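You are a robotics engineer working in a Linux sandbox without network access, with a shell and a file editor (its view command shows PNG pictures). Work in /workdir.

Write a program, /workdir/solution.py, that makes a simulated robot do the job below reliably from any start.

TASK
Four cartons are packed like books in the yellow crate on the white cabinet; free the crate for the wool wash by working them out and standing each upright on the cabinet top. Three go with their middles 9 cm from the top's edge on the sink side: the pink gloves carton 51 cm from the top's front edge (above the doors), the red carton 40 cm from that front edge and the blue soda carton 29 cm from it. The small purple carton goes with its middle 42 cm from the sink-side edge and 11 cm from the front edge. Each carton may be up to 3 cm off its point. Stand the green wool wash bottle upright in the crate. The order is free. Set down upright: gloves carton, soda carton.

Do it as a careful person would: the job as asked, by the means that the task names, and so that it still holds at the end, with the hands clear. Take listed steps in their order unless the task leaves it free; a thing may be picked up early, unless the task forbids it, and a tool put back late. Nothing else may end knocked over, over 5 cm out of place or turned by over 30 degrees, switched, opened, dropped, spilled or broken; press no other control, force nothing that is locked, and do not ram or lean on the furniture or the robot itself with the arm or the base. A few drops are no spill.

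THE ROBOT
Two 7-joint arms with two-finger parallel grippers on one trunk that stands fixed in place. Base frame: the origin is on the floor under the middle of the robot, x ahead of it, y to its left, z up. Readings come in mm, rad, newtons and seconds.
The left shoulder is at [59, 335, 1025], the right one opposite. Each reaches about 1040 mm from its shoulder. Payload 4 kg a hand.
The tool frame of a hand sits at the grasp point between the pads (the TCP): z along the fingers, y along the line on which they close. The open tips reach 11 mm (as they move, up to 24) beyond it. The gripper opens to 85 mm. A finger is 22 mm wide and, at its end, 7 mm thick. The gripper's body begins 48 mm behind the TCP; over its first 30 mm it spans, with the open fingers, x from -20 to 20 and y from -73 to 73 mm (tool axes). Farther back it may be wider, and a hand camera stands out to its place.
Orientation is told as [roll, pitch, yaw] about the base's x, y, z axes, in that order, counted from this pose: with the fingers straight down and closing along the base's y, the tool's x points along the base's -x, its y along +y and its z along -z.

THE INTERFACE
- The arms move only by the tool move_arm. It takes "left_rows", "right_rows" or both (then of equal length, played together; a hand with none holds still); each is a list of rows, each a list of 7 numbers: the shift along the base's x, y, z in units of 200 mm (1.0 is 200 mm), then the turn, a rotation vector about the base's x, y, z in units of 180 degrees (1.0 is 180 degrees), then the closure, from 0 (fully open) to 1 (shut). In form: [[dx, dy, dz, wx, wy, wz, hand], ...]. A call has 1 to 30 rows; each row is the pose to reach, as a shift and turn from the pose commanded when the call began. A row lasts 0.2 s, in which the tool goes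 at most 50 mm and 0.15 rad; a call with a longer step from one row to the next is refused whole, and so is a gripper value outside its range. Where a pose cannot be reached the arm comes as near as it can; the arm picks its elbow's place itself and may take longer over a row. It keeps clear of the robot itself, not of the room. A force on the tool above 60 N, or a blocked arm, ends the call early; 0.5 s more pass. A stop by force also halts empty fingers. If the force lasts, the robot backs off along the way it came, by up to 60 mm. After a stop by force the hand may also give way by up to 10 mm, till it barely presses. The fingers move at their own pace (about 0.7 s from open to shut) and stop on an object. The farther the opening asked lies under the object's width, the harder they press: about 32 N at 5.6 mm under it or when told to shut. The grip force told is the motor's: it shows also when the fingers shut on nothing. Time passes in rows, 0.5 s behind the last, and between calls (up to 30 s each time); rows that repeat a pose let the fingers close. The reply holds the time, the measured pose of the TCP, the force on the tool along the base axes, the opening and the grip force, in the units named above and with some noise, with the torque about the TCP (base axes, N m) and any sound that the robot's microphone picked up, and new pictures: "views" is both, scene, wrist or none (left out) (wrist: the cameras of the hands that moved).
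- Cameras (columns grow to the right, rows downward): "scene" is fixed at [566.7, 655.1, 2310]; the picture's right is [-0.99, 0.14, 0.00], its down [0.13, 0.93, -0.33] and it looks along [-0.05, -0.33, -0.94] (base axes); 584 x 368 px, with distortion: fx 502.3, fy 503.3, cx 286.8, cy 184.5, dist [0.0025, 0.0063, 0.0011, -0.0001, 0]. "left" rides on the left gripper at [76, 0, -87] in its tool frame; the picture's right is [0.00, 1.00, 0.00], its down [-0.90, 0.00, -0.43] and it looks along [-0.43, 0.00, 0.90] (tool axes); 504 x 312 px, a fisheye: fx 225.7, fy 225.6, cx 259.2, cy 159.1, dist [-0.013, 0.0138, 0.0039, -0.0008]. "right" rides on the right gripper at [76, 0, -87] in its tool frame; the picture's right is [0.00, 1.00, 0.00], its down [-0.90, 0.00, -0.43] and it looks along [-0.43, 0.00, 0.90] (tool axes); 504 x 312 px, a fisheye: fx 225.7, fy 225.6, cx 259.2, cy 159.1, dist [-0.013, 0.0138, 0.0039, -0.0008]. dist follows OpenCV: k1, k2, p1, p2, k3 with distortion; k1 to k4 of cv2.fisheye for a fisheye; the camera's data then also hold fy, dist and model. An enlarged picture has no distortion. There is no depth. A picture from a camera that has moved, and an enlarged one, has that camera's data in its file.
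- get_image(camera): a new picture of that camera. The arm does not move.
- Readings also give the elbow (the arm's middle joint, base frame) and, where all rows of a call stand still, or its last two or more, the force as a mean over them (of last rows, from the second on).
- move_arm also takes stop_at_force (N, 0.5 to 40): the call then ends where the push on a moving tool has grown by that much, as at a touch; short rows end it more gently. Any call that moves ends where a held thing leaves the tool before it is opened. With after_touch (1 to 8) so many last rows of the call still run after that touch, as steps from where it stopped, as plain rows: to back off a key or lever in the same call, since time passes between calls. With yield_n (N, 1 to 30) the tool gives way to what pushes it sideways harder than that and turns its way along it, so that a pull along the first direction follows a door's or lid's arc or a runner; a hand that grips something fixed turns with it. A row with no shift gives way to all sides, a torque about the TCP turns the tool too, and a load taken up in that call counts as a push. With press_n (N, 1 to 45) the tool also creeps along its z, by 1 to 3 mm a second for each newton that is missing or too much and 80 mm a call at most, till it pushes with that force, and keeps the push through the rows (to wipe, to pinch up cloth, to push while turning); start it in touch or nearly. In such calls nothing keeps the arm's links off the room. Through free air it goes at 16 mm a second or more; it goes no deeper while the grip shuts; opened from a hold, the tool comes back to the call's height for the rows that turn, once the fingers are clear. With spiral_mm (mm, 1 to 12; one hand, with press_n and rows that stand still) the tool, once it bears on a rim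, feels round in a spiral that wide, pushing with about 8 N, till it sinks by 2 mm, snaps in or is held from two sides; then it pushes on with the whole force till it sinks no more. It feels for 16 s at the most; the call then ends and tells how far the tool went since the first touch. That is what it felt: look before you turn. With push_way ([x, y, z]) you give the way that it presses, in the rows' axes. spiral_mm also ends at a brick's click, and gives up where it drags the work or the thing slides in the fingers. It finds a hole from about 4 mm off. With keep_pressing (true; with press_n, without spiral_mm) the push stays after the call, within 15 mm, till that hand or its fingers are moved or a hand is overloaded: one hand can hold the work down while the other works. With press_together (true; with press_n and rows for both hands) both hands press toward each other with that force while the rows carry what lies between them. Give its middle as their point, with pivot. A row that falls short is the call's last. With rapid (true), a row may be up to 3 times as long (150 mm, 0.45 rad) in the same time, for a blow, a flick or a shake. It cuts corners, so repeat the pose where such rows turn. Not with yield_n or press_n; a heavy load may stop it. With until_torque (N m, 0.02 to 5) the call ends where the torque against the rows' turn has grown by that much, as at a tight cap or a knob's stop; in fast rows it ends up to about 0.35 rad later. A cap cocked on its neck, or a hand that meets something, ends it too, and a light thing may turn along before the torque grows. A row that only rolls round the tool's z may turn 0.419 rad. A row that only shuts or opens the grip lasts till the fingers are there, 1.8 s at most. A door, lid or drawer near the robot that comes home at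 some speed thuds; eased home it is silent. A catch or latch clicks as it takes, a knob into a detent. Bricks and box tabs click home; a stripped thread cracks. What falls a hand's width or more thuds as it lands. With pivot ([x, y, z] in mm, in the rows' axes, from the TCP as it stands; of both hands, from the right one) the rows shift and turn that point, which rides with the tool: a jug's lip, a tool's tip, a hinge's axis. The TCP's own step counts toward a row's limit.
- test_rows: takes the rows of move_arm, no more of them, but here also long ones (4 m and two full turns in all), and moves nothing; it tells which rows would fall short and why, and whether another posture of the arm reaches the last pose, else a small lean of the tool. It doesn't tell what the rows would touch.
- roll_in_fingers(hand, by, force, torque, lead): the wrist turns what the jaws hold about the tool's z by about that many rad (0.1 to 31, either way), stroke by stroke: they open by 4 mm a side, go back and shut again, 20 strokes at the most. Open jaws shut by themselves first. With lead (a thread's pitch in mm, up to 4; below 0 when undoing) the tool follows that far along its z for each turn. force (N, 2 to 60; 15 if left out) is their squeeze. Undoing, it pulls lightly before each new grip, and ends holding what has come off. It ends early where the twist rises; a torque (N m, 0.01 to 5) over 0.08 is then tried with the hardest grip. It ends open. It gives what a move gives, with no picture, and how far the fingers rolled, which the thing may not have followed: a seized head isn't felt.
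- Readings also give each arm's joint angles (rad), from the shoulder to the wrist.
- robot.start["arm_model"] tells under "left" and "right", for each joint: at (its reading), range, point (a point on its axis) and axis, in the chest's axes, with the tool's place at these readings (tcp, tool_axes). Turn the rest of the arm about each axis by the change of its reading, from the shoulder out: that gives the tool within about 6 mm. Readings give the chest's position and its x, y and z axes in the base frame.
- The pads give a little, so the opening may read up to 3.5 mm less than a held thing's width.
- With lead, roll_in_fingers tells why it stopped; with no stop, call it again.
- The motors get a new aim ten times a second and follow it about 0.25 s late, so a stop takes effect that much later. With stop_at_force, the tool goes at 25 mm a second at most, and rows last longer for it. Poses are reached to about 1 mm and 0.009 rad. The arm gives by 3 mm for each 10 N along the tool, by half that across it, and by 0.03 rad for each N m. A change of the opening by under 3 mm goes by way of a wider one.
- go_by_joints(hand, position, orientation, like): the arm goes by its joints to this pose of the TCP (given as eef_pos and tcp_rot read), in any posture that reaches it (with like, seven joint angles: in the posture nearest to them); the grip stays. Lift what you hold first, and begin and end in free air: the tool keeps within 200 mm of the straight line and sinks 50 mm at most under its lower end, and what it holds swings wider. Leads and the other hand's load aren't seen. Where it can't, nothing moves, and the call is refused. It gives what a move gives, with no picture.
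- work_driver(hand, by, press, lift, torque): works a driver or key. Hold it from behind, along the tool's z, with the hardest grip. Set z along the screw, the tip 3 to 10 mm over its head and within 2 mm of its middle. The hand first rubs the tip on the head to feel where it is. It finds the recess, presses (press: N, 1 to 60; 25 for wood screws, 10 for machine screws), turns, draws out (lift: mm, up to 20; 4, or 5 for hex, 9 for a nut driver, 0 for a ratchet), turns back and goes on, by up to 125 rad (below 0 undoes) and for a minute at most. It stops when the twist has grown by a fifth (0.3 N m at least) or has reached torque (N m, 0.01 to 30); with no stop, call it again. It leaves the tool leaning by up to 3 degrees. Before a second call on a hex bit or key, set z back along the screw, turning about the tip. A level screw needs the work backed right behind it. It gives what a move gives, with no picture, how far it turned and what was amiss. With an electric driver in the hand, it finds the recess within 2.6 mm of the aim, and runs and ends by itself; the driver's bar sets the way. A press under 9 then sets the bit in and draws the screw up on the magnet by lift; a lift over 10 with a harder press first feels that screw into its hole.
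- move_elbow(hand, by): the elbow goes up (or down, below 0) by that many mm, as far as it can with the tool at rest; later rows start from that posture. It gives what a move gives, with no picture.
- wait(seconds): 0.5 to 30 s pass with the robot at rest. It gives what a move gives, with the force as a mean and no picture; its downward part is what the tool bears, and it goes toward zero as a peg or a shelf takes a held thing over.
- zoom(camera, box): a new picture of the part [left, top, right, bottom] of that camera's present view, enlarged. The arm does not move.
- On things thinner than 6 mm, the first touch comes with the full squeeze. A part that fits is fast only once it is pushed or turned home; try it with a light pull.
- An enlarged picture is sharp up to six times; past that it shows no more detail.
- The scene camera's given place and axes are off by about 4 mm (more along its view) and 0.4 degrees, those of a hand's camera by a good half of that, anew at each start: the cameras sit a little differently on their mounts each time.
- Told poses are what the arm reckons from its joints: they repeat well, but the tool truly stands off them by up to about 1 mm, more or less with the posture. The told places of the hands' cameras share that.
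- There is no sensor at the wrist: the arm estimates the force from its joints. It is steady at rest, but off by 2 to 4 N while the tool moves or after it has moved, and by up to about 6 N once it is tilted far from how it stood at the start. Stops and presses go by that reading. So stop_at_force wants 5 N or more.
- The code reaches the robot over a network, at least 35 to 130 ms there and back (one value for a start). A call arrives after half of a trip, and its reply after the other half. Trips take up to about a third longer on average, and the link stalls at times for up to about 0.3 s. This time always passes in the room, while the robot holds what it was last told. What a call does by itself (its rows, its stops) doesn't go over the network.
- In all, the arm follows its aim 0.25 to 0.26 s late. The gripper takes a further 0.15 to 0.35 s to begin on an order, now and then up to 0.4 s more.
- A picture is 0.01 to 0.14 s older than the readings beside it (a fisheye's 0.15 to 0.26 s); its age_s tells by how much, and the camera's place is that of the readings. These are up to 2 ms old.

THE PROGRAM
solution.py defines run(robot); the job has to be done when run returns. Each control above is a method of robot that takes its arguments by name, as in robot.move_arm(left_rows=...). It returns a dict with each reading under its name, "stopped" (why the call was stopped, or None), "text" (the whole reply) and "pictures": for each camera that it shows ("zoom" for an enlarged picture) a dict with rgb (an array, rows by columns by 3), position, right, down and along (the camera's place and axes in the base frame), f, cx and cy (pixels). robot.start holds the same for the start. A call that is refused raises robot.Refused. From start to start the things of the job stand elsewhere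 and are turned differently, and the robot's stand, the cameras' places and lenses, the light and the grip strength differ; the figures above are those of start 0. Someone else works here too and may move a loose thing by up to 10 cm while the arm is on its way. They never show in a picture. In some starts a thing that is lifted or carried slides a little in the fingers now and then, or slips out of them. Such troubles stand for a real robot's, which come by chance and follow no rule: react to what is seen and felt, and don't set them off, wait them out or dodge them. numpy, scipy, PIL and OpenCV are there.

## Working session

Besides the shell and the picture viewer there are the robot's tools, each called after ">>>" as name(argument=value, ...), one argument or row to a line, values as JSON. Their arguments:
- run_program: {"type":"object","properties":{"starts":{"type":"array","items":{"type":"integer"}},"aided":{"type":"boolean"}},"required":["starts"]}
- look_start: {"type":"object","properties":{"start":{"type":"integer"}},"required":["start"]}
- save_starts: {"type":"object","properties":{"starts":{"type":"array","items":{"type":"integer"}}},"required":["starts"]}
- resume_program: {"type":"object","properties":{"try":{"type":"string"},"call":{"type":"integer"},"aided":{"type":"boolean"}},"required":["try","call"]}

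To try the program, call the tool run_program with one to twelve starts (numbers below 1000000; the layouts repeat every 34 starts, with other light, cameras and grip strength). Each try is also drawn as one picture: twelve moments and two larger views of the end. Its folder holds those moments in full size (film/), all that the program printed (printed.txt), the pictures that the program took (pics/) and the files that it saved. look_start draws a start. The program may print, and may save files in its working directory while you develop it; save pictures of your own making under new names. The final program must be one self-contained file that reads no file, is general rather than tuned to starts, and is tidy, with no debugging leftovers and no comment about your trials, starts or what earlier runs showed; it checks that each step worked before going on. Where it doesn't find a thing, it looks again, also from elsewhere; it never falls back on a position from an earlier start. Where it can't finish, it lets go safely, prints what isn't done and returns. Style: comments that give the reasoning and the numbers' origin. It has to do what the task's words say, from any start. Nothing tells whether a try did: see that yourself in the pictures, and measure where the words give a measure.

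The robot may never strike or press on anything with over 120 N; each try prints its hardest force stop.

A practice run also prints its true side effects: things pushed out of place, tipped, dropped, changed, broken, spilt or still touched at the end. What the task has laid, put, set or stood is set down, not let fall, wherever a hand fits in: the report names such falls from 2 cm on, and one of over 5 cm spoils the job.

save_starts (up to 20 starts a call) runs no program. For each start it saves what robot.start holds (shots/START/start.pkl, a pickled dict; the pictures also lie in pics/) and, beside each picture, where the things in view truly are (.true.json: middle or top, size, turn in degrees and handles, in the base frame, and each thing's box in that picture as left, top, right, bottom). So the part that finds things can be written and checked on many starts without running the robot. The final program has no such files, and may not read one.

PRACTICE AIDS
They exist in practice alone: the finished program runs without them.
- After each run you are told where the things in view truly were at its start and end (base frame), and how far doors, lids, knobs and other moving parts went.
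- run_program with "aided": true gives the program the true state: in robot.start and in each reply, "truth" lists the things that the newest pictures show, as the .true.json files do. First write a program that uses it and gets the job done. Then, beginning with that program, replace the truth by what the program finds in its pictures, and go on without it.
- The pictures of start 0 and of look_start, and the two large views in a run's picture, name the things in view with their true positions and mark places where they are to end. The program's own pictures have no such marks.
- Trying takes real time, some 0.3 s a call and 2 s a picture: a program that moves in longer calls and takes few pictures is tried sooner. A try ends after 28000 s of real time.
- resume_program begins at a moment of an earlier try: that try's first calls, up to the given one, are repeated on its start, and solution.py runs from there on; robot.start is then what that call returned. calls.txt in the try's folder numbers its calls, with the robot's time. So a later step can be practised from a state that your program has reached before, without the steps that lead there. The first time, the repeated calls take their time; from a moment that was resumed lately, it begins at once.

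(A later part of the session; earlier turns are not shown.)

```bash
cd /workdir && cat src/c_plan.py src/d_world.py
```

```text
# ------------------------------------------------------------------ planning
# A pose of a hand is [x, y, z, heading, tilt]. The fingers close level and across the heading.
# At tilt 0 they point down, at 90 along the heading, with the camera on the upper side.

WRIST, FOREARM, UPPER_ARM = 309.0, 314.0, 421.0     # lengths in the robot's arm model
RISE = np.array([0.0, 0.0, 1.0, 0.0, 0.0])          # 1 mm up, as a change of pose
SWING = np.array([1.0, 1.0, 1.0, 2.5, 3.5])         # about how far the hand's parts move, per unit
ROOMY = 30.0      # more clearance than this brings nothing
SAG = 15.0        # kept free under a carried thing, as it may slide in the fingers
# The arm's own weight (N) as it acts at the elbow, the wrist and the TCP, and the most moment (N mm)
# that the shoulder motor holds; fitted to what the stretched arm can lift. It is under 1 kg far out.
OWN_WEIGHT, SHOULDER_MOMENT = (18.9, 21.0, 10.8), 37200.0
# The robot's camera mast, and the beam that carries its arms.
TRUNK = [disc(80, 0, 1900), block(-100, 130, -470, 470, 0, 900)]


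def tool_axes(poses):
    heading, tilt = np.moveaxis(np.radians(np.asarray(poses)[..., 3:]), -1, 0)
    ahead = np.stack([np.cos(heading), np.sin(heading), 0 * heading], axis=-1)
    sin, cos = np.sin(tilt)[..., None], np.cos(tilt)[..., None]
    return np.stack([cos * ahead + sin * UP, np.cross(ahead, UP), sin * ahead - cos * UP], axis=-1)


def tip_reach(gap):
    """How far the fingertips stand beyond the TCP; they swing forward as they close."""
    return float(np.interp(gap, [0, 40, 60, 85], [24, 22.3, 20, 11]))


def hand_balls(gap):
    """Balls that cover the hand, as rows of x, y, z (tool axes) and radius."""
    tip, pad = tip_reach(gap), gap / 2
    finger = [(x, pad + 3.5, tip - 4, 4) for x in (-7, 7)]
    finger += [(x, pad + 6.5, tip - z, 6.5) for x in (-4.5, 4.5) for z in (13, 22, 31)]
    finger += [(0, pad + 16, tip - 50, 14), (0, pad / 2 + 37, tip / 2 - 56, 14),
               (0, pad / 3 + 46, -75, 14), (0, 25, -70, 23), (55, 24, -153, 22)]
    body = [(0, 0, -70, 23), (-36, 0, -100, 26), (52, 0, -110, 18), (80, 0, -100, 24),
            (0, 0, -115, 38), (0, 0, -150, 42)] + [(0, 0, z, 48) for z in (-190, -230, -270, -WRIST)]
    return np.array(finger + [(x, -y, z, r) for x, y, z, r in finger] + body, float)


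def probe_points(thing):
    """Points that stand for a thing in a clearance test: its foot closely, the rest sparsely."""
    _, half, radius = thing.slabs[0]
    foot = grid(*(np.linspace(-side, side, int(side / 6) + 1) for side in half[:2]), 0.0)
    core = np.clip(foot, radius - half, half - radius) * [1, 1, 0]
    beyond = np.linalg.norm(foot - core, axis=1, keepdims=True)
    foot = core + (foot - core) * np.minimum(1, radius / (beyond + 1e-9))
    return np.vstack([foot, thing.skin(45)[0]]) @ thing.turn.T + thing.place


class Reach:
    """The shape of one arm, with a given opening and load, among given obstacles."""

    def __init__(self, shoulder, gap, obstacles=(), load=None, weight=0.0, ground=None):
        self.shoulder, self.obstacles = shoulder, obstacles
        self.weights = np.add(OWN_WEIGHT, [0, 0, weight + 1.5])    # 1.5 N are kept in hand
        self.load = np.zeros((0, 3)) if load is None else load     # points in tool axes
        self.ground = ground                                       # what a load should stay over
        self.hand = np.vstack([hand_balls(gap), np.pad(self.load, ((0, 0), (0, 1)))])

    def shape(self, poses):
        """Middles and radii of the balls, and how many mm of reach are to spare."""
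        axes = tool_axes(poses)
        wrist = poses[:, :3] - WRIST * axes[:, :, 2]
        span = np.linalg.norm(wrist - self.shoulder, axis=1, keepdims=True)
        along = (wrist - self.shoulder) / span
        upward = UP - along * along[:, 2:]
        upward /= np.linalg.norm(upward, axis=1, keepdims=True) + 1e-9
        run = (span ** 2 + UPPER_ARM ** 2 - FOREARM ** 2) / (2 * span)
        bend = np.sqrt(np.maximum(UPPER_ARM ** 2 - run ** 2, 0))
        forearm = self.shoulder + run * along + bend * upward - wrist
        # The elbow is taken to be up. The arm may swing it aside, so the balls grow toward it.
        parts = np.linspace(0.2, 1, 5)
        middles = np.hstack([poses[:, None, :3] + self.hand[:, :3] @ axes.transpose(0, 2, 1),
                             wrist[:, None] + parts[:, None] * forearm[:, None]])
        radii = np.hstack([np.tile(self.hand[:, 3], (len(poses), 1)), 48 + 0.3 * bend * parts])
        # Limits: the stretched and the folded elbow, the wrist's bend of 2 rad, the shoulder's strength.
        levers = np.stack([wrist + forearm, wrist, poses[:, :3]], axis=1) - self.shoulder
        moment = np.linalg.norm(self.weights @ levers[..., :2], axis=1)
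        wrist_bend = np.arccos(np.clip(-(forearm * axes[:, :, 2]).sum(axis=1) / FOREARM, -1, 1))
        spare = np.min([728 - span[:, 0], span[:, 0] - 270, (1.98 - wrist_bend) * 150,
                        (SHOULDER_MOMENT - moment) / self.weights.sum()], axis=0)
        return middles, radii, spare

    def room(self, poses):
        """For each pose the least clearance, far below 0 if out of reach, and the reach to spare."""
        middles, radii, spare = self.shape(poses)
        least = np.minimum(ROOMY, ROOMY + 20 * spare)
        # The arm keeps its elbow clear of the robot by itself, so there only the hand counts.
        hand = slice(len(self.hand))
        least = np.minimum(least, (slab_distance(middles[:, hand], TRUNK) - radii[:, hand]).min(axis=1))
        for obstacle in self.obstacles:
            least = np.minimum(least, (obstacle.distance(middles, radii + ROOMY) - radii).min(axis=1))
        return least, spare

    def price(self, poses, need):
        """The cost of a mm of travel at each pose: more where it is tight or a fall would be bad."""
        clear, spare = self.room(poses)
        price = 1 + ((ROOMY - clear) / 7) ** 2 + 3 * ramp(spare, 25, 0)
        if self.ground is not None:
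            load = poses[:, :3] + tool_axes(poses) @ self.load.mean(axis=0)
            price += np.maximum(load[:, 2] - TOP - 100, 0) / 100
            load[:, 2] = TOP - 100
            price += 3 * ramp(self.ground.distance(load), -50, 0)
        return np.where(clear < need(poses), np.inf, price)

    def path_costs(self, paths, need):
        """Costs of paths with equally many corners, sampled every 10 mm or closer."""
        total = np.zeros(len(paths))
        for starts, ends in zip(paths.transpose(1, 0, 2), paths.transpose(1, 0, 2)[1:]):
            lengths = np.linalg.norm((ends - starts) * SWING, axis=1)
            poses = np.linspace(starts, ends, int(lengths.max() / 10) + 2)
            prices = self.price(poses.reshape(-1, 5), need).reshape(len(poses), -1)
            total += prices.mean(axis=0) * (lengths + 1)
        return total

    def route(self, start, goal):
        """Corners of a cheap, clear path between two poses, or None.

        A roadmap of random poses is searched; its edges are tested only as paths ask for them.
        """
        ends = np.array([start, goal])
        at_ends = self.room(ends)[0]

        def need(poses):
            """12 mm of clearance; less close to an end that has less itself."""
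            away = np.linalg.norm((poses[:, None] - ends) * SWING, axis=-1)
            return np.minimum(12, (at_ends - 2 + 0.1 * away).min(axis=1))

        if at_ends[1] < 2 or at_ends[0] < -15:
            return None
        if self.path_costs(ends[None], need)[0] < 1.3 * (np.linalg.norm((goal - start) * SWING) + 1):
            return ends
        # A load keeps its tilt; an empty hand may lean.
        spread = np.array([130, 150, 0, 30, 0 if len(self.load) else 15])
        random = np.random.default_rng(0)
        nodes = np.vstack([
            ends, *(np.linspace(start, goal, 6) + rise * RISE for rise in (0, 40, 80, 130, 190)),
            np.repeat(ends, 60, axis=0) + random.normal(0, 0.25, (120, 5)) * (spread + 80 * RISE),
            np.linspace(start, goal, 400) + random.normal(0, 0.4, (400, 5)) * spread
            + random.uniform(-1, 1, (400, 1)) * np.maximum(abs(goal - start) * RISE, 60 * RISE),
            random.uniform(ends.min(axis=0) - spread, ends.max(axis=0) + spread + 200 * RISE, (500, 5))])
        prices = self.price(nodes, need)
        nodes, prices = nodes[np.isfinite(prices)], prices[np.isfinite(prices)]
        lengths = np.linalg.norm((nodes[:, None] - nodes) * SWING, axis=-1) + 1
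        near = lengths <= np.sort(lengths, axis=1)[:, min(18, len(nodes) - 1), None]
        costs = np.where(near | near.T, lengths * (prices[:, None] + prices) / 2, 0)
        tested = np.zeros_like(near)
        while True:
            before = dijkstra(costs, indices=0, return_predecessors=True)[1]
            if before[1] < 0:
                return None
            path = [1]
            while path[0]:
                path.insert(0, before[path[0]])
            edges = np.array([edge for edge in zip(path, path[1:]) if not tested[edge]])
            if not len(edges):
                return self.smooth(nodes[path], need, spread, random)
            a, b = edges.T
            costs[a, b] = costs[b, a] = np.nan_to_num(self.path_costs(nodes[edges], need), posinf=0)
            tested[a, b] = tested[b, a] = True

    def smooth(self, path, need, spread, random):
        """Drops corners that aren't needed and moves the others to where the path is cheaper."""
        for size in (0.25, 0.15, 0.08):
            index = 1
            while index < len(path) - 1:
                trials = np.tile(path[index - 1:index + 2], (14, 1, 1))
                trials[1, 1] = trials[0, ::2].mean(axis=0)
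                trials[2:, 1] += random.normal(0, size, (12, 5)) * (spread + 100 * RISE)
                costs = self.path_costs(trials, need)
                if costs[1] < 1.03 * costs.min():
                    path = np.delete(path, index, axis=0)
                else:
                    path[index] = trials[np.argmin(costs), 1]
                    index += 1
        return path


# ------------------------------------------------------------ grasps and plans

# The tallest carton can be pinched above its neighbours; each one taken then frees the next.
ORDER = ("pink", "blue", "red", "purple", "bottle")

COLLAR = 48.0            # width of the collar under the wool wash's cap, where it is held
COLLAR_DEPTH = 53.0      # from the cap's top to just under that collar
EASING = 12.0            # a lift that takes most of a thing's weight off the top while it slides

Aim = namedtuple("Aim", "spots costs askew")     # where a thing may go, and at which heading
Plan = namedtuple("Plan", "cost side grasp depth release")


def grip_width(thing):
    return thing.size[1] if thing.carton else COLLAR


def open_width(thing):
    """The opening on the way in: room for the cameras' error, yet slim among the neighbours."""
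    return grip_width(thing) + (20 if thing.carton else 30)


def full_depth(thing, tilt):
    """How far under a thing's top the pads go: a carton must stay clear of the fingers' links."""
    if not thing.carton:
        return COLLAR_DEPTH
    return min(40.0, 49 * np.cos(np.radians(tilt)) - 9 * np.sin(np.radians(tilt)))


def grasp_pose(thing, heading, tilt, depth):
    """The pose with the pads over the thing's middle and their lowest corner `depth` under its top."""
    if thing.carton:
        heading += wrap(thing.yaw - heading, 180)
    tip, sin, cos = tip_reach(grip_width(thing)), np.sin(np.radians(tilt)), np.cos(np.radians(tilt))
    # The part of a pad that bears lies round a point 14 mm from the tip; a pad is 22 mm wide.
    x, y, z = thing.top - (tip - 14) * sin * about_z(heading)[:, 0]
    return np.array([x, y, z - depth + tip * cos + 11 * sin, heading, tilt])


def backed(poses, distance):
    """The poses drawn back along the fingers."""
    moved = np.array(poses)
    moved[..., :3] -= distance * tool_axes(poses)[..., 2]
    return moved


def stand_off(thing, poses):
    """Where the open fingers are just clear: above a carton, in front of the bottle's cap."""
    return poses + 55 * RISE if thing.carton else backed(poses, 55)


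def in_tool(pose, points):
    return (points - pose[:3]) @ tool_axes(pose)


def carried(thing, grasp, pose):
    """Where a thing taken at one pose of the hand is at another."""
    turn = tool_axes(pose) @ tool_axes(grasp).T
    return thing.at(pose[:3] + turn @ (thing.place - grasp[:3]), turn @ thing.turn)


def tightness(clear, spare):
    """A cost for a pose at which the hand works; infinite where it would touch or can't reach."""
    cost = 400 / (np.maximum(clear, 0) + 4) + 8 * ramp(spare, 35, 0)
    return np.where((clear > 2) & (spare > 0), cost, np.inf)


class World:
    """Where everything is thought to be, and what the arms could do there."""

    def __init__(self, shoulders):
        self.shoulders = shoulders
        self.things = catalogue()
        self.top = Thing("top", [block(0, TOP_SIZE[0], 0, TOP_SIZE[1], -200, 0)])
        self.fixed = []

    def set_top(self, corner, turn):
        self.top = self.top.at(corner, turn)
        self.fixed = [fixture.at(corner, turn) for fixture in fixtures()]

    def overhead(self):
        """The fixtures that can hide a thing from a camera above them."""
        return [fixture.balls(50) for fixture in self.fixed if fixture.low[2] > 400]

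    def on_top(self, from_front, from_sink):
        return self.top.place + self.top.turn @ [from_front, from_sink, 0.0]

    def others(self, key):
        return [thing for name, thing in self.things.items() if name != key and thing.place is not None]

    def obstacles(self, key=None, shut_crate=False):
        """All but one thing. To a load in transit the crate is a solid block."""
        found = self.fixed + self.others(key)
        if shut_crate:
            found = [Thing(thing.name, thing.outline).at(thing.place, thing.turn) for thing in found]
        return found

    def in_crate(self, points):
        crate = self.things["crate"]
        return np.all(np.abs((points - crate.place) @ crate.turn)[..., :2] < crate.high[:2], axis=-1)

    def floor_at(self, points):
        return TOP + FLOOR * self.in_crate(points)

    def miss(self, key):
        """How far a carton's middle is from its point."""
        return np.linalg.norm((self.things[key].middle - self.on_top(*GOALS[key]))[:2])

    def spots_round(self, point, reach, step):
        """Places to stand on, in the crate or beside it, near a point."""
        spots = point + grid(*[np.arange(-reach, reach + 1, step)] * 2, 0)
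        spots[:, 2] = self.floor_at(spots)
        return spots

    def all_spots(self):
        """Places to stand on all over the top."""
        spots = self.top.place + grid(np.arange(30, 600, 22), np.arange(30, 800, 22), 0) @ self.top.turn.T
        spots[:, 2] = self.floor_at(spots)
        return spots

    def packed(self):
        """The cartons that are in the crate, or yet to be found there."""
        return [key for key in ORDER[:4] if self.things[key].place is None or self.in_crate(self.things[key].place)]

    def bearing(self, side, point):
        x, y = (point - self.shoulders[side])[:2]
        return np.degrees(np.arctan2(y, x))

    def goal(self, key):
        """The spots at which the task wants a thing."""
        if key == "bottle":
            crate, offsets = self.things["crate"], grid((-20, 0, 20), (-30, 0, 30), 0)
            return Aim(crate.place + offsets @ crate.turn.T, np.linalg.norm(offsets, axis=1) / 10, None)
        # Up to half of the tolerance may be spent on room; the rest is for the measuring error.
        offsets = np.array([[0, 0, 0]] + [size * about_z(angle)[:, 0] for size, step in ((7, 90), (14, 45))
                                          for angle in np.arange(0.0, 360, step)])
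        # The points in the row are closer together than the cartons are long, so the two nearer
        # ones stand askew like parked cars, which also leaves room for the fingers between them.
        return Aim(self.on_top(*GOALS[key]) + offsets, np.linalg.norm(offsets, axis=1) ** 2 / 25,
                   65 if key in ("red", "blue") else None)

    def out_of_the_way(self):
        """Spots for the wool wash that are close to it, but well back from the cartons' row."""
        offsets = grid(range(380, 561, 20), range(240, 321, 20), 0)
        spots = self.top.place + offsets @ self.top.turn.T
        return Aim(spots, np.linalg.norm(spots - self.things["bottle"].place, axis=1) / 25
                   + 8 * ramp(offsets[:, 1], 280, 230), None)

    def anywhere_near(self, key, avoided):
        """Spots all over the top, the nearer to the thing the better, but not close to the avoided places."""
        spots = self.top.place + grid(range(80, 541, 65), range(80, 721, 65), 0) @ self.top.turn.T
        for place in avoided:
            spots = spots[np.linalg.norm((spots - place)[:, :2], axis=1) > 100]
        return Aim(spots, np.linalg.norm(spots - self.things[key].place, axis=1) / 10, None)

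    def finger_room(self, key, side, gap, poses):
        """The open hand's clearance from all but the thing. Closing tips reach further, so both count."""
        return np.min([Reach(self.shoulders[side], width, self.obstacles(key)).room(poses)[0]
                       for width in (gap, grip_width(self.things[key]))], axis=0)

    def grasps(self, key):
        """Ways to take an upright thing: cost, side, pose and depth of each."""
        thing, found = self.things[key], []
        packed = thing.carton and self.in_crate(thing.place)
        for side, shoulder in self.shoulders.items():
            bearing = self.bearing(side, thing.place)
            if thing.carton:
                ways = itertools.product([bearing], range(0, 60, 5))
            else:
                ways = itertools.product(bearing + np.arange(-55, 56, 5), range(40, 86, 5))
            poses = np.array([grasp_pose(thing, *way, full_depth(thing, way[1])) for way in ways])
            arm = Reach(shoulder, open_width(thing), self.obstacles(key))
            # In the crate the neighbours only limit the depth, but the arm must be able to lift high.
            clear, spare = np.min([arm.room(stand_off(thing, poses))] + [
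                arm.room(poses + rise * RISE) for rise in ((200,) if packed else (0, EASING))], axis=0)
            too_far = np.maximum(-Reach(shoulder, 0, weight=thing.weight).room(poses)[1], 0)
            costs = (tightness(clear, spare) + 0.2 * too_far + 0.06 * np.abs(poses[:, 3] - bearing)
                     + 0.15 * np.abs(poses[:, 4] - (10 if thing.carton else 60)))
            for index in np.argsort(costs)[:min(12, np.isfinite(costs).sum())]:
                depth = full_depth(thing, poses[index, 4])
                rises = np.arange(0, depth - 11 if packed else 1)
                free = self.finger_room(key, side, open_width(thing), poses[index] + np.outer(rises, RISE)) > 3.5
                if free.any():
                    rise = rises[free][0]
                    found.append((costs[index] - 0.5 * min(depth - rise, 32), side,
                                  poses[index] + rise * RISE, depth - rise))
        return found

    def release(self, key, side, hold, aim):
        """The cost and pose of the best way to stand a thing, held at the given pose, on an aim."""
        thing = self.things[key]
        bearing = self.bearing(side, aim.spots[np.argmin(aim.costs)])
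        headings = bearing - np.sign(self.shoulders[side][1]) * np.arange(-40, 81, 10)
        points = probe_points(thing)
        foot = np.append(thing.place[:2], points[:, 2].min())
        poses = np.array([[*(np.append(spot[:2], self.floor_at(spot))
                             + about_z(heading - hold[3]) @ (hold[:3] - foot)), heading, hold[4]]
                          for spot in aim.spots for heading in headings])
        # The load's foot is raised, so that what it is to stand on doesn't count as in the way.
        points[:, 2] = np.maximum(points[:, 2], foot[2] + ROOMY + FLOOR)
        shape = self.shoulders[side], open_width(thing) - 6, self.obstacles(key)
        loaded = Reach(*shape, in_tool(hold, points), thing.weight)
        costs = tightness(*np.min([loaded.room(poses), loaded.room(poses + 45 * RISE),
                                   Reach(*shape).room(stand_off(thing, poses))], axis=0))
        costs += np.repeat(aim.costs, len(headings))
        if aim.askew:
            costs += 0.3 * np.abs(np.abs(poses[:, 3]) - aim.askew)
        else:
            costs += 0.06 * np.abs(poses[:, 3] - bearing)
        return costs.min(), poses[np.argmin(costs)]

    def plans(self, key, aim):
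        """Ways to take a thing and stand it on an aim, the cheapest first."""
        found = []
        for cost, side, grasp, depth in self.grasps(key):
            more, release = self.release(key, side, grasp, aim)
            if np.isfinite(more):
                found.append(Plan(cost + more, side, grasp, depth, release))
        return sorted(found, key=lambda plan: plan.cost)

    def bottle_in_the_way(self, keys):
        """Whether the wool wash costs one of these cartons the room it needs at its point."""
        trial = copy.copy(self)
        trial.things = dict(self.things)
        for key in keys:
            plans = trial.plans(key, trial.goal(key))
            if not plans:
                return self.things["bottle"].distance(self.on_top(*GOALS[key])[None] + 50 * UP)[0] < 120
            _, side, grasp, _, release = plans[0]
            thing = trial.things[key] = carried(trial.things[key], grasp, release)
            arm = Reach(self.shoulders[side], open_width(thing), [self.things["bottle"]],
                        in_tool(release, probe_points(thing)))
            if arm.room(np.array([release, stand_off(thing, release)]))[0].min() < 15:
                return True
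        return False

    def loosening(self, key, side, hold, depth):
        """For a carton held by its very top: the sideways shift that makes most room for slim-set
        fingers to go `depth` deeper, or None if no shift is enough."""
        thing = self.things[key]
        shifts = np.outer(np.outer(range(15), [1, -1]), np.append(tool_axes(hold)[:, 1], [0, 0]))
        points = probe_points(thing)
        points[:, 2] = np.maximum(points[:, 2], thing.place[2] + 20)
        play = np.min([other.distance(points + shifts[:, None, :3]).min(axis=1)
                       for other in self.others(key)], axis=0)
        play = np.minimum.accumulate(play.reshape(-1, 2)).ravel()     # either way, up to the first touch
        room = np.minimum(self.finger_room(key, side, grip_width(thing) + 5, hold + shifts - depth * RISE), 3)
        room[play < min(1, play[0])] = -np.inf
        # A neighbour that is only brushed by a finger leans a little and comes back.
        return shifts[np.argmax(room)] if room.max() > -3 else None

    def look_pose(self, key, side, pose):
        """A pose behind the stand-off, as far back as there is room, with the thing well in view."""
        thing = self.things[key]
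        start = stand_off(thing, pose)
        paths = np.array([np.linspace(start, backed(start, back) + rise * RISE, 8)
                          for back, rise in ((80, 20), (80, 0), (40, 20), (40, 0), (0, 20), (0, 0))])
        arm = Reach(self.shoulders[side], open_width(thing), self.obstacles(key))
        clear = arm.room(paths.reshape(-1, 5))[0].reshape(len(paths), -1).min(axis=1)
        return paths[np.argmax(clear >= min(12, clear[-1] - 1)), -1]

    def free_route(self, side, gap, start, goal, other_arm):
        return Reach(self.shoulders[side], gap, self.obstacles() + [other_arm]).route(start, goal)

    def drawn_in(self, key, side, hold):
        """Where the arm is strong enough to lift a held thing: the pose itself, or else the best one
        to which it can slide the thing along the top. None if there is no such pose."""
        thing = self.things[key]
        points = probe_points(thing)
        points[:, 2] = np.maximum(points[:, 2], thing.place[2] + ROOMY)
        shape = self.shoulders[side], grip_width(thing), self.obstacles(key), in_tool(hold, points)
        ways = about_z(self.bearing(side, hold[:3]) + np.arange(120.0, 241, 10))[:, :, 0]
        lengths = np.arange(0, 200, 5)
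        poses = hold + np.pad(ways[:, None] * lengths[:, None], ((0, 0), (0, 0), (0, 2)))
        lifted = Reach(*shape, thing.weight).room(poses.reshape(-1, 5) + 30 * RISE)[1].reshape(len(ways), -1)
        if lifted[0, 0] > 0:
            return hold
        clear = Reach(*shape).room(poses.reshape(-1, 5) + EASING * RISE)[0].reshape(len(ways), -1)
        # Where the thing starts out close to something, it only has to get away from it.
        clear += max(8 - clear[0, 0], 0) * ramp(lengths, 80, 0)
        costs = tightness((clear + np.minimum.accumulate(clear, axis=1)) / 2, lifted) + lengths / 5
        costs[np.minimum.accumulate(clear, axis=1) < 4] = np.inf
        return poses.reshape(-1, 5)[np.argmin(costs)] if np.isfinite(costs.min()) else None

    def carry_route(self, key, side, hold, release, other_arm):
        """A path for a held thing from straight above where it is lifted to straight above the release."""
        thing, lift_off = self.things[key], self.drawn_in(key, side, hold)
        if lift_off is None:
            return None
        points = probe_points(thing)
        points[:, 2] -= SAG * ((points - thing.place) @ thing.turn[:, 2] < 1)
        shape = self.shoulders[side], grip_width(thing)
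        obstacles, load = self.obstacles(key, shut_crate=True), in_tool(hold, points)
        arm, ends = Reach(*shape, obstacles + [other_arm], load, thing.weight, self.top), []
        for pose in (lift_off, release):
            # In the crate the way is straight up or down, past the rim and the other cartons.
            beside = [other for other in obstacles if self.in_crate(pose[:3]) and self.in_crate(other.place)]
            poses = pose + np.arange(0, 260, 3)[:, None] * RISE
            lowest = np.argmax(Reach(*shape, beside + [self.top], load).room(poses)[0] > 14)
            # Where there is room it stays straight until a thing that dropped would be out of the
            # fingers, or their sideways move would tip it over.
            poses = poses[lowest:max(lowest, int(full_depth(thing, hold[4]) + 20) // 3) + 1]
            clear = np.minimum.accumulate(arm.room(poses)[0])
            ends.append(poses[clear >= min(clear[0], 16) - 1][-1])
        return arm.route(*ends)
```

```bash
cd /workdir && cat src/e_arm.py src/g_grip.py dev.py; cat t_groups.py lib.py; ls runs | tail -30
```

```text
# ------------------------------------------------------------------ the arms

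ZERO_AXES = np.diag([-1.0, 1.0, -1.0])     # the tool's axes where tcp_rot reads zero
FULL_GAP = 85.0
# Strides in mm a row. The turn per row is a fifth of that in degrees: 7 at most, of 8.6 allowed.
TRAVEL, CARRY, CAREFUL, FEELING = 35.0, 24.0, 12.0, 4.0


class Arm:
    """One arm: its readings, and its moves along poses."""

    def __init__(self, robot, readings, side):
        self.robot, self.readings, self.side = robot, readings, side
        self.model = robot.start["arm_model"][side]
        self.shoulder = np.add(readings["chest position"], self.model["point"][1])
        self.asked = FULL_GAP      # the opening that every row repeats

    def read(self, name):
        return np.array(self.readings[f"{self.side}_{name}"], float)

    @property
    def axes(self):
        return Rotation.from_euler("xyz", self.read("tcp_rot")).as_matrix() @ ZERO_AXES

    @property
    def pose(self):
        axes = self.axes
        angles = np.arctan2([axes[0, 1], axes[2, 0]], [-axes[1, 1], -axes[2, 2]])
        return np.append(self.read("eef_pos"), np.degrees(angles))

    def body(self):
        """The hand and both links, as something that is in the way."""
        hand = hand_balls(FULL_GAP)
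        middles, elbow = self.read("eef_pos") + hand[:, :3] @ self.axes.T, self.read("elbow")
        links = [np.linspace(middles[-1], elbow, 6), np.linspace(elbow, self.shoulder, 8)]
        return Balls(np.vstack([middles, *links]), np.append(hand[:, 3], [55] * 14))

    def own(self, pose):
        """A pose that is given for the left arm, mirrored if this is the right one."""
        return np.array(pose, float) * (1 if self.side == "left" else [1, -1, 1, -1, 1])

    def is_at(self, pose):
        return np.linalg.norm((self.pose - pose) * SWING) < 15

    def rows(self, shifts, turns):
        """The argument for move_arm, from shifts in mm and rotation vectors in rad."""
        closure = np.full(len(shifts), 1 - self.asked / FULL_GAP)
        return {f"{self.side}_rows": np.column_stack([shifts / 200, turns / np.pi, closure]).tolist()}

    def rows_to(self, poses):
        return self.rows(poses[:, :3] - self.read("eef_pos"),
                         Rotation.from_matrix(tool_axes(poses) @ self.axes.T).as_rotvec())

    def play(self, rows, **options):
        """One call of move_arm. Returns why it was stopped, or None."""
        try:
            self.readings.update(self.robot.move_arm(**rows, **options))
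        except self.robot.Refused as refusal:
            raise Stuck(f"a move was refused: {refusal}") from refusal
        return self.readings["stopped"]

    def can_follow(self, corners):
        """Whether the arm's joints allow the whole path, starting from where it is."""
        return "would fall short" not in self.robot.test_rows(**self.rows_to(np.array(corners[:30])))["text"]

    def follow(self, corners, stride, **options):
        """Goes through the poses, with half strides round each. Returns why it was stopped, or None."""
        poses = [self.pose]
        for corner in corners:
            change = corner - poses[-1]
            count = np.ceil(max(np.linalg.norm(change[:3]), 5 * np.linalg.norm(change[3:])) / stride)
            if count and np.abs(change).max() > 1:
                poses.extend(poses[-1] + np.minimum((np.arange(count + 1) + 0.5) / count, 1)[:, None] * change)
        for first in range(1, len(poses), 30):
            part = np.array(poses[first:first + 30])
            stopped = self.play(self.rows_to(part), **options)
            if stopped:
                return stopped
            lag = part[-1:, :3] - self.read("eef_pos")
            if "stop_at_force" in options and np.linalg.norm(lag) > 5:
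                # The stretched arm is so soft that it can be held up before the force has grown enough.
                return self.play(self.rows(-lag, 0 * lag)) or "the tool was held up"
            if not self.is_at(part[-1]):
                raise Stuck(f"the {self.side} arm did not get to where it was sent")
        return None

    def go(self, corners, stride=TRAVEL):
        """A move through free air, on which no stop is expected."""
        stopped = self.follow(corners, stride)
        if stopped:
            raise Stuck(stopped)

    def set_gap(self, gap):
        self.asked = gap
        self.play(self.rows(np.zeros((1, 3)), np.zeros((1, 3))))

    def holds(self, thing):
        """Empty fingers go on to the opening asked, and there the motor's force falls away."""
        return self.read("finger_gap") > grip_width(thing) - 3.5 and self.read("gripper_force") > 2.5

    def unfold(self):
        """From the start, with the fingers down: up, and the camera round to the far side."""
        still, shares = np.zeros((12, 3)), np.linspace(0, 1, 13)[1:, None]
        # 1220 mm is above all that stands near the front edge.
        rise = max(1220 - self.read("eef_pos")[2], 0)
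        # The half turn goes the way that brings the last joint back toward its middle.
        roll = -np.pi * np.sign(self.model["axis"][6][2] * self.read("joint angles")[6])
        stopped = (self.play(self.rows(shares[1::2] * rise * UP, still[1::2]))
                   or self.play(self.rows(still, shares * roll * UP)))
        if stopped:
            raise Stuck(stopped)

    def swing_to(self, pose, posture):
        """Goes by the joints, which is for high poses only. Unlike rows, it ends in a known posture."""
        orientation = Rotation.from_matrix(tool_axes(pose) @ ZERO_AXES).as_euler("xyz")
        try:
            self.readings.update(self.robot.go_by_joints(
                hand=self.side, position=pose[:3].tolist(), orientation=orientation.tolist(), like=posture))
        except self.robot.Refused:
            self.go([pose])
        if not self.is_at(pose):
            raise Stuck(f"the {self.side} arm did not get to where it was sent")


# ------------------------------------------------------------ a thing in the hand

class Grip:
    """Moves a held thing together with its model, and watches that it stays in the fingers."""

    def __init__(self, arm, key, eyes):
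        self.arm, self.key, self.eyes, self.world = arm, key, eyes, eyes.world
        self.lost = False
        self.taken, self.taken_at = self.thing, arm.pose
        self.imprint = Imprint(self.thing, *eyes.look(arm.side)) if self.thing.carton else None

    @property
    def thing(self):
        return self.world.things[self.key]

    @property
    def height(self):
        """How far the thing's lowest point is above what lies under it."""
        return probe_points(self.thing)[:, 2].min() - self.world.floor_at(self.thing.place)

    def slide(self):
        """Measures how far a carton has moved in the fingers, and moves its model with it.

        The bottle's plain round neck shows nothing of the kind; for it the finger gap has to do.
        """
        expected = carried(self.taken, self.taken_at, self.arm.pose)
        if self.imprint:
            self.world.things[self.key] = self.imprint.find(expected, self.arm.axes[:, 1],
                                                            *self.eyes.look(self.arm.side))
        return np.linalg.norm(self.thing.top - expected.top)

    def carry(self, corners, stride, **options):
        """Takes the thing through the poses. Returns whether a touch that was felt for ended the move."""
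        hold = self.arm.pose
        try:
            stopped = self.arm.follow(corners, stride, **options) or ""
        finally:
            self.world.things[self.key] = carried(self.thing, hold, self.arm.pose)
        if "left the tool" in stopped or not self.arm.holds(self.thing):
            self.lost = True
            raise Stuck(f"the {self.thing.name} slipped out of the fingers")
        if "blocked" in stopped:     # perhaps too heavy this far out: draw it in further next time
            self.thing.weight += 1.0
        if stopped and not options:
            raise Stuck(stopped)
        return bool(stopped)

    def route_to(self, aim, other_arm):
        """The path to above the aim's best spot."""
        cost, release = self.world.release(self.key, self.arm.side, self.arm.pose, aim)
        route = self.world.carry_route(self.key, self.arm.side, self.arm.pose, release, other_arm)
        if not np.isfinite(cost) or route is None:
            raise Stuck(f"no clear way for the {self.thing.name}")
        return route

    def lift(self, route):
        """Slides the thing to under the route's start if need be, and tries the grip with a short
        lift, from which the thing can still be put back."""
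        hold, rise = self.arm.pose, route[0, 2] - self.arm.pose[2]
        under = route[0] - rise * RISE
        corners = [under + min(rise, 40) * RISE]
        if np.linalg.norm((under - hold)[:2]) > 2:
            corners[:0] = hold + EASING * RISE, under + EASING * RISE
        self.carry(corners, CAREFUL)
        if self.slide() > 9 or self.thing.lean > 6:
            raise Stuck(f"the {self.thing.name} has slid in the fingers")

    def set_down(self):
        """Lowers the thing until it is felt to stand."""
        if self.height > 35:
            self.carry([self.arm.pose - (self.height - 25) * RISE], CARRY)
        for force in (6, 9):       # a stop in mid-air may be the drift of the force reading
            way = max(self.height, 0) + 10
            if self.carry([self.arm.pose - way * RISE], FEELING, stop_at_force=force) and self.height < 5:
                return
        if self.height > 5:        # felt early: it has slid down in the fingers, or met something
            self.slide()
        if self.height > 15:
            raise Stuck(f"something is under the {self.thing.name}")

    def put_anywhere(self, other_arm):
        """After trouble: stands the thing straight down if it is low, else on the nearest free spot.
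        If no spot will do, it is at least lowered onto what is under it."""
        failed = []
        for elsewhere in (self.height > 50, True, True, False):
            if self.lost or self.height <= 5:
                return
            try:
                if elsewhere:
                    self.carry(self.route_to(self.world.anywhere_near(self.key, failed), other_arm), CARRY)
                return self.set_down()
            except Stuck:
                failed.append(self.thing.place)




# ================= development wrapper (not part of the final program) =================
import pickle as _pk, time as _tm, traceback as _tb, builtins as _bi
_N={'pink':'gloves box','red':'colour catcher box','blue':'washing soda box','purple':'moth sachet box','bottle':'wool wash bottle','crate':'can crate','ammonia':'ammonia bottle','jug':'bleach jug'}
_K={v:k for k,v in _N.items()}; _f=open('log.txt','w'); _L=[]; _T={}; _S={'clock':0,'tag':[]}
np.set_printoptions(precision=1,suppress=True,linewidth=250)
def _log(*a): _f.write('%5.1f '%_S['clock']+' '.join(str(x) for x in a)+'\n'); _f.flush()
def print(*a): _bi.print(*a); _log('PRINT',*a)
def _truth(r):
    for t in r.get('truth') or []:
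        if t['name'] in _K and 'centre' in t: _T[_K[t['name']]]=dict(t,clock=r.get('clock',_S['clock']))
class _Proxy:
    def __init__(s,r): s._r=r; s.start=r.start; s.Refused=r.Refused; _truth(r.start); s.n=0
    def __getattr__(s,name):
        def call(**kw):
            r=getattr(s._r,name)(**kw); s.n+=1; _S['clock']=r.get('clock',_S['clock']); _truth(r); tag='/'.join(_S['tag'])
            _L.append((tag,dict(r)))
            if name=='test_rows':
                if 'fall short' in r['text']: _log('#%d'%s.n,tag,'TEST',r['text'][:200])
            elif name not in('get_image',):
                h=kw.get('hand') or ('left' if 'left_rows' in kw else 'right'); R=Rotation.from_euler('xyz',r[h+'_tcp_rot']).as_matrix()@ZERO_AXES
                _log('#%d'%s.n,tag,h[0],len(kw.get(h+'_rows',[])),np.round(r[h+'_eef_pos']).astype(int),'%d/%d'%tuple(np.degrees(np.arctan2([R[0,1],R[2,0]],[-R[1,1],-R[2,2]])).round()),'F',np.round(r[h+'_wrist_force']).astype(int),'g',r[h+'_finger_gap'],r[h+'_gripper_force'],'q',np.round(r[h+'_joint angles'],1),(r['stopped'] or '')[16:70],r.get('heard',''))
            return r
        return call
def _err(job,k):
    th=job.things[k]; t=_T.get(k)
    if th.place is None: return k+' none'
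    if t is None: return '%s at %s y%d'%(k,th.place.round(),th.yaw)
    yaw=t['yaw']+(90 if k=='crate' else 0); p=np.array(t['centre'],float)
    if k=='bottle' and t['tilt']<20: p+=5*about_z(yaw)[:,0]+[0,0,17.5]
    e=th.middle-p
    return '%s err %s y%d lean %d/%d%s'%(k,e if k in GOALS or k=='bottle' else e[:2],wrap(th.yaw-yaw,180) if k!='ammonia' else 0,th.lean,t['tilt'],' OLD' if _S['clock']-t['clock']>4 else '')
def _wrap(cls,name,after=None):
    fn=getattr(cls,name)
    def w(self,*a,**k):
        key=getattr(self,'key',None) or next((x for x in a if isinstance(x,str)),None); _S['tag'].append(name if name!='move' else key)
        try:
            r=fn(self,*a,**k)
            if after: after(self,key,r,a)
            return r
        except Stuck as e: _log('   STUCK in',name,e); raise
        finally: _S['tag'].pop()
    setattr(cls,name,w)
_conv=convincing
def convincing(e,t): _S['sup']='sup %.2f den %.2f'%e.support(t)[:2]; return _conv(e,t)
for _n in('move','approach','park','make_ready','grasp','loosen','let_go','look_into_crate','stand_back','find_again'): _wrap(Job,_n)
for _n in('lift','set_down','put_anywhere'): _wrap(Grip,_n)
_nm=Eyes.notice_moves
def _notice(self,*a):
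    b=dict(self.things); _nm(self,*a)
    for k in b:
        if self.things[k] is not b[k]: _log('   NOTICED',_err(self,k),'shift',(self.things[k].place-b[k].place).round())
Eyes.notice_moves=_notice
_wrap(Eyes,'notice_moves')
_wrap(Eyes,'search',lambda j,k,r,a:'notice_moves' in _S['tag'] or _log('   search','/'.join(_S['tag'][-3:-1]),r,_err(j,k),_S['sup']))
_wrap(Eyes,'locate',lambda j,k,r,a:_log('   locate',_err(j,k),_S['sup'],'miss %d'%j.world.miss(k) if k in GOALS else ''))
_wrap(Eyes,'find_room',lambda j,k,r,a:_log('   top',j.world.top.place,'%.2f'%j.world.top.yaw))
_wrap(Job,'choose',lambda j,k,r,a:_log('   plan',r[0].side,'%.0f'%r[0].cost,r[0].grasp,'d%d'%r[0].depth,r[0].release))
_wrap(Grip,'slide',lambda g,k,r,a:_log('   slide %.1f'%r,_err(g.world,k)))
_run=run
def run(robot):
    try: _run(_Proxy(robot))
    except Exception: _log(_tb.format_exc()); _bi.print(_tb.format_exc()[-600:])
    _pk.dump(_L,open('log.pkl','wb'))
import lib,sys,itertools as it; globals().update(lib.load('f'))
from data import *; from t_survey import true_pose
class FakeRobot:
    def __init__(s,st): s.start=st
def groups(pat,word):
    """consecutive pictures -> (start,tag,world with truth,views)"""
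    for d in sorted(glob.glob('runs/'+pat)):
        if not glob.glob(d+'/log.pkl'): continue
        X=list(run(d)); s=X[0]['start']; st=pickle.load(open(f'shots/{s%34}/start.pkl','rb')); G=[]
        for x in X:
            if G and x['i']==G[-1][-1]['i']+1: G[-1].append(x)
            else: G.append([x])
        for g in G:
            if not word(g): continue
            x=g[-1]; rd={**st,**x['rep']}; arms=[Arm(FakeRobot(st),rd,a) for a in('left','right')]
            W=World({a.side:a.shoulder for a in arms}); W.set_top(np.append(corner(s),TOP),np.eye(3))
            for k in W.things:
                p,y=true_pose(k,x['T'][k]); W.things[k]=W.things[k].at(p,about_z(y))
            V=[]
            for y in g:
                v=View(y['pic']); v.hide([a.body() for a in arms if a.side!=y['cam']]+W.overhead()); v.cam=y['cam']; V.append(v)
            yield dict(s=s,tag=x['tag'],W=W,V=V,T=x['T'],i=x['i'],arms=arms,d=d)
if __name__=='__main__':
    from viz import outline,masks; from mont import mont
    ims=[]
    for g in groups('011*',lambda g:any(x['cam']=='scene' for x in g) and g[0]['tag']):
        W=g['W']; out=[]
        for k,th in W.things.items():
            if k in W.packed() or th.place[2]>880: continue
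            per=[Evidence(th,[v],W.others(k)).support(th) for v in g['V']]; a=Evidence(th,g['V'],W.others(k)).support(th)
            if a[1]>0.2:
                out.append('%s %.2f/%.2f ['%(k,*a)+' '.join('%s %.2f/%.2f'%(v.cam[0],*p) for v,p in zip(g['V'],per))+']')
                v=g['V'][int(np.argmax([p[1]*(p[1]>0) for p in per]))]; im=cv2.resize(v.picture['rgb'][...,::-1],None,fx=2,fy=2); im[cv2.resize(v.hidden.astype(np.uint8),None,fx=2,fy=2)>0]//=2; outline(im,v,th,(255,0,255),2)
                u,w=v.pixels((th.middle-v.eye)@v.axes); u=int(np.clip(2*u-100,0,im.shape[1]-200)); w=int(np.clip(2*w-100,0,im.shape[0]-200)); im=im[w:w+200,u:u+200].copy(); cv2.putText(im,'%d %s %s'%(g['s'],k,v.cam),(2,14),0,0.5,(0,0,255),1); ims.append(im)
        if out: print(g['s'],g['i'],g['tag'],' | '.join(out))
    cv2.imwrite('v/ov.png',mont(ims[:40],8))
import glob
def load(last='z'):
    g={}
    exec(compile(''.join(open(f).read() for f in sorted(glob.glob('/workdir/src/*.py')) if f.split('/')[-1][0]<=last),'sol','exec'),g); return g
011_start16
011_start21
011_start32
011_start7
012_start43
012_start47
012_start63
012_start70
012_start93
012_start96
013_start43
013_start70
013_start93
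013_start96
014_start43
014_start70
014_start93
014_start96
015_start137
015_start139
015_start140
015_start142
015_start144
015_start148
015_start150
015_start151
015_start153
015_start155
015_start158
015_start159
```

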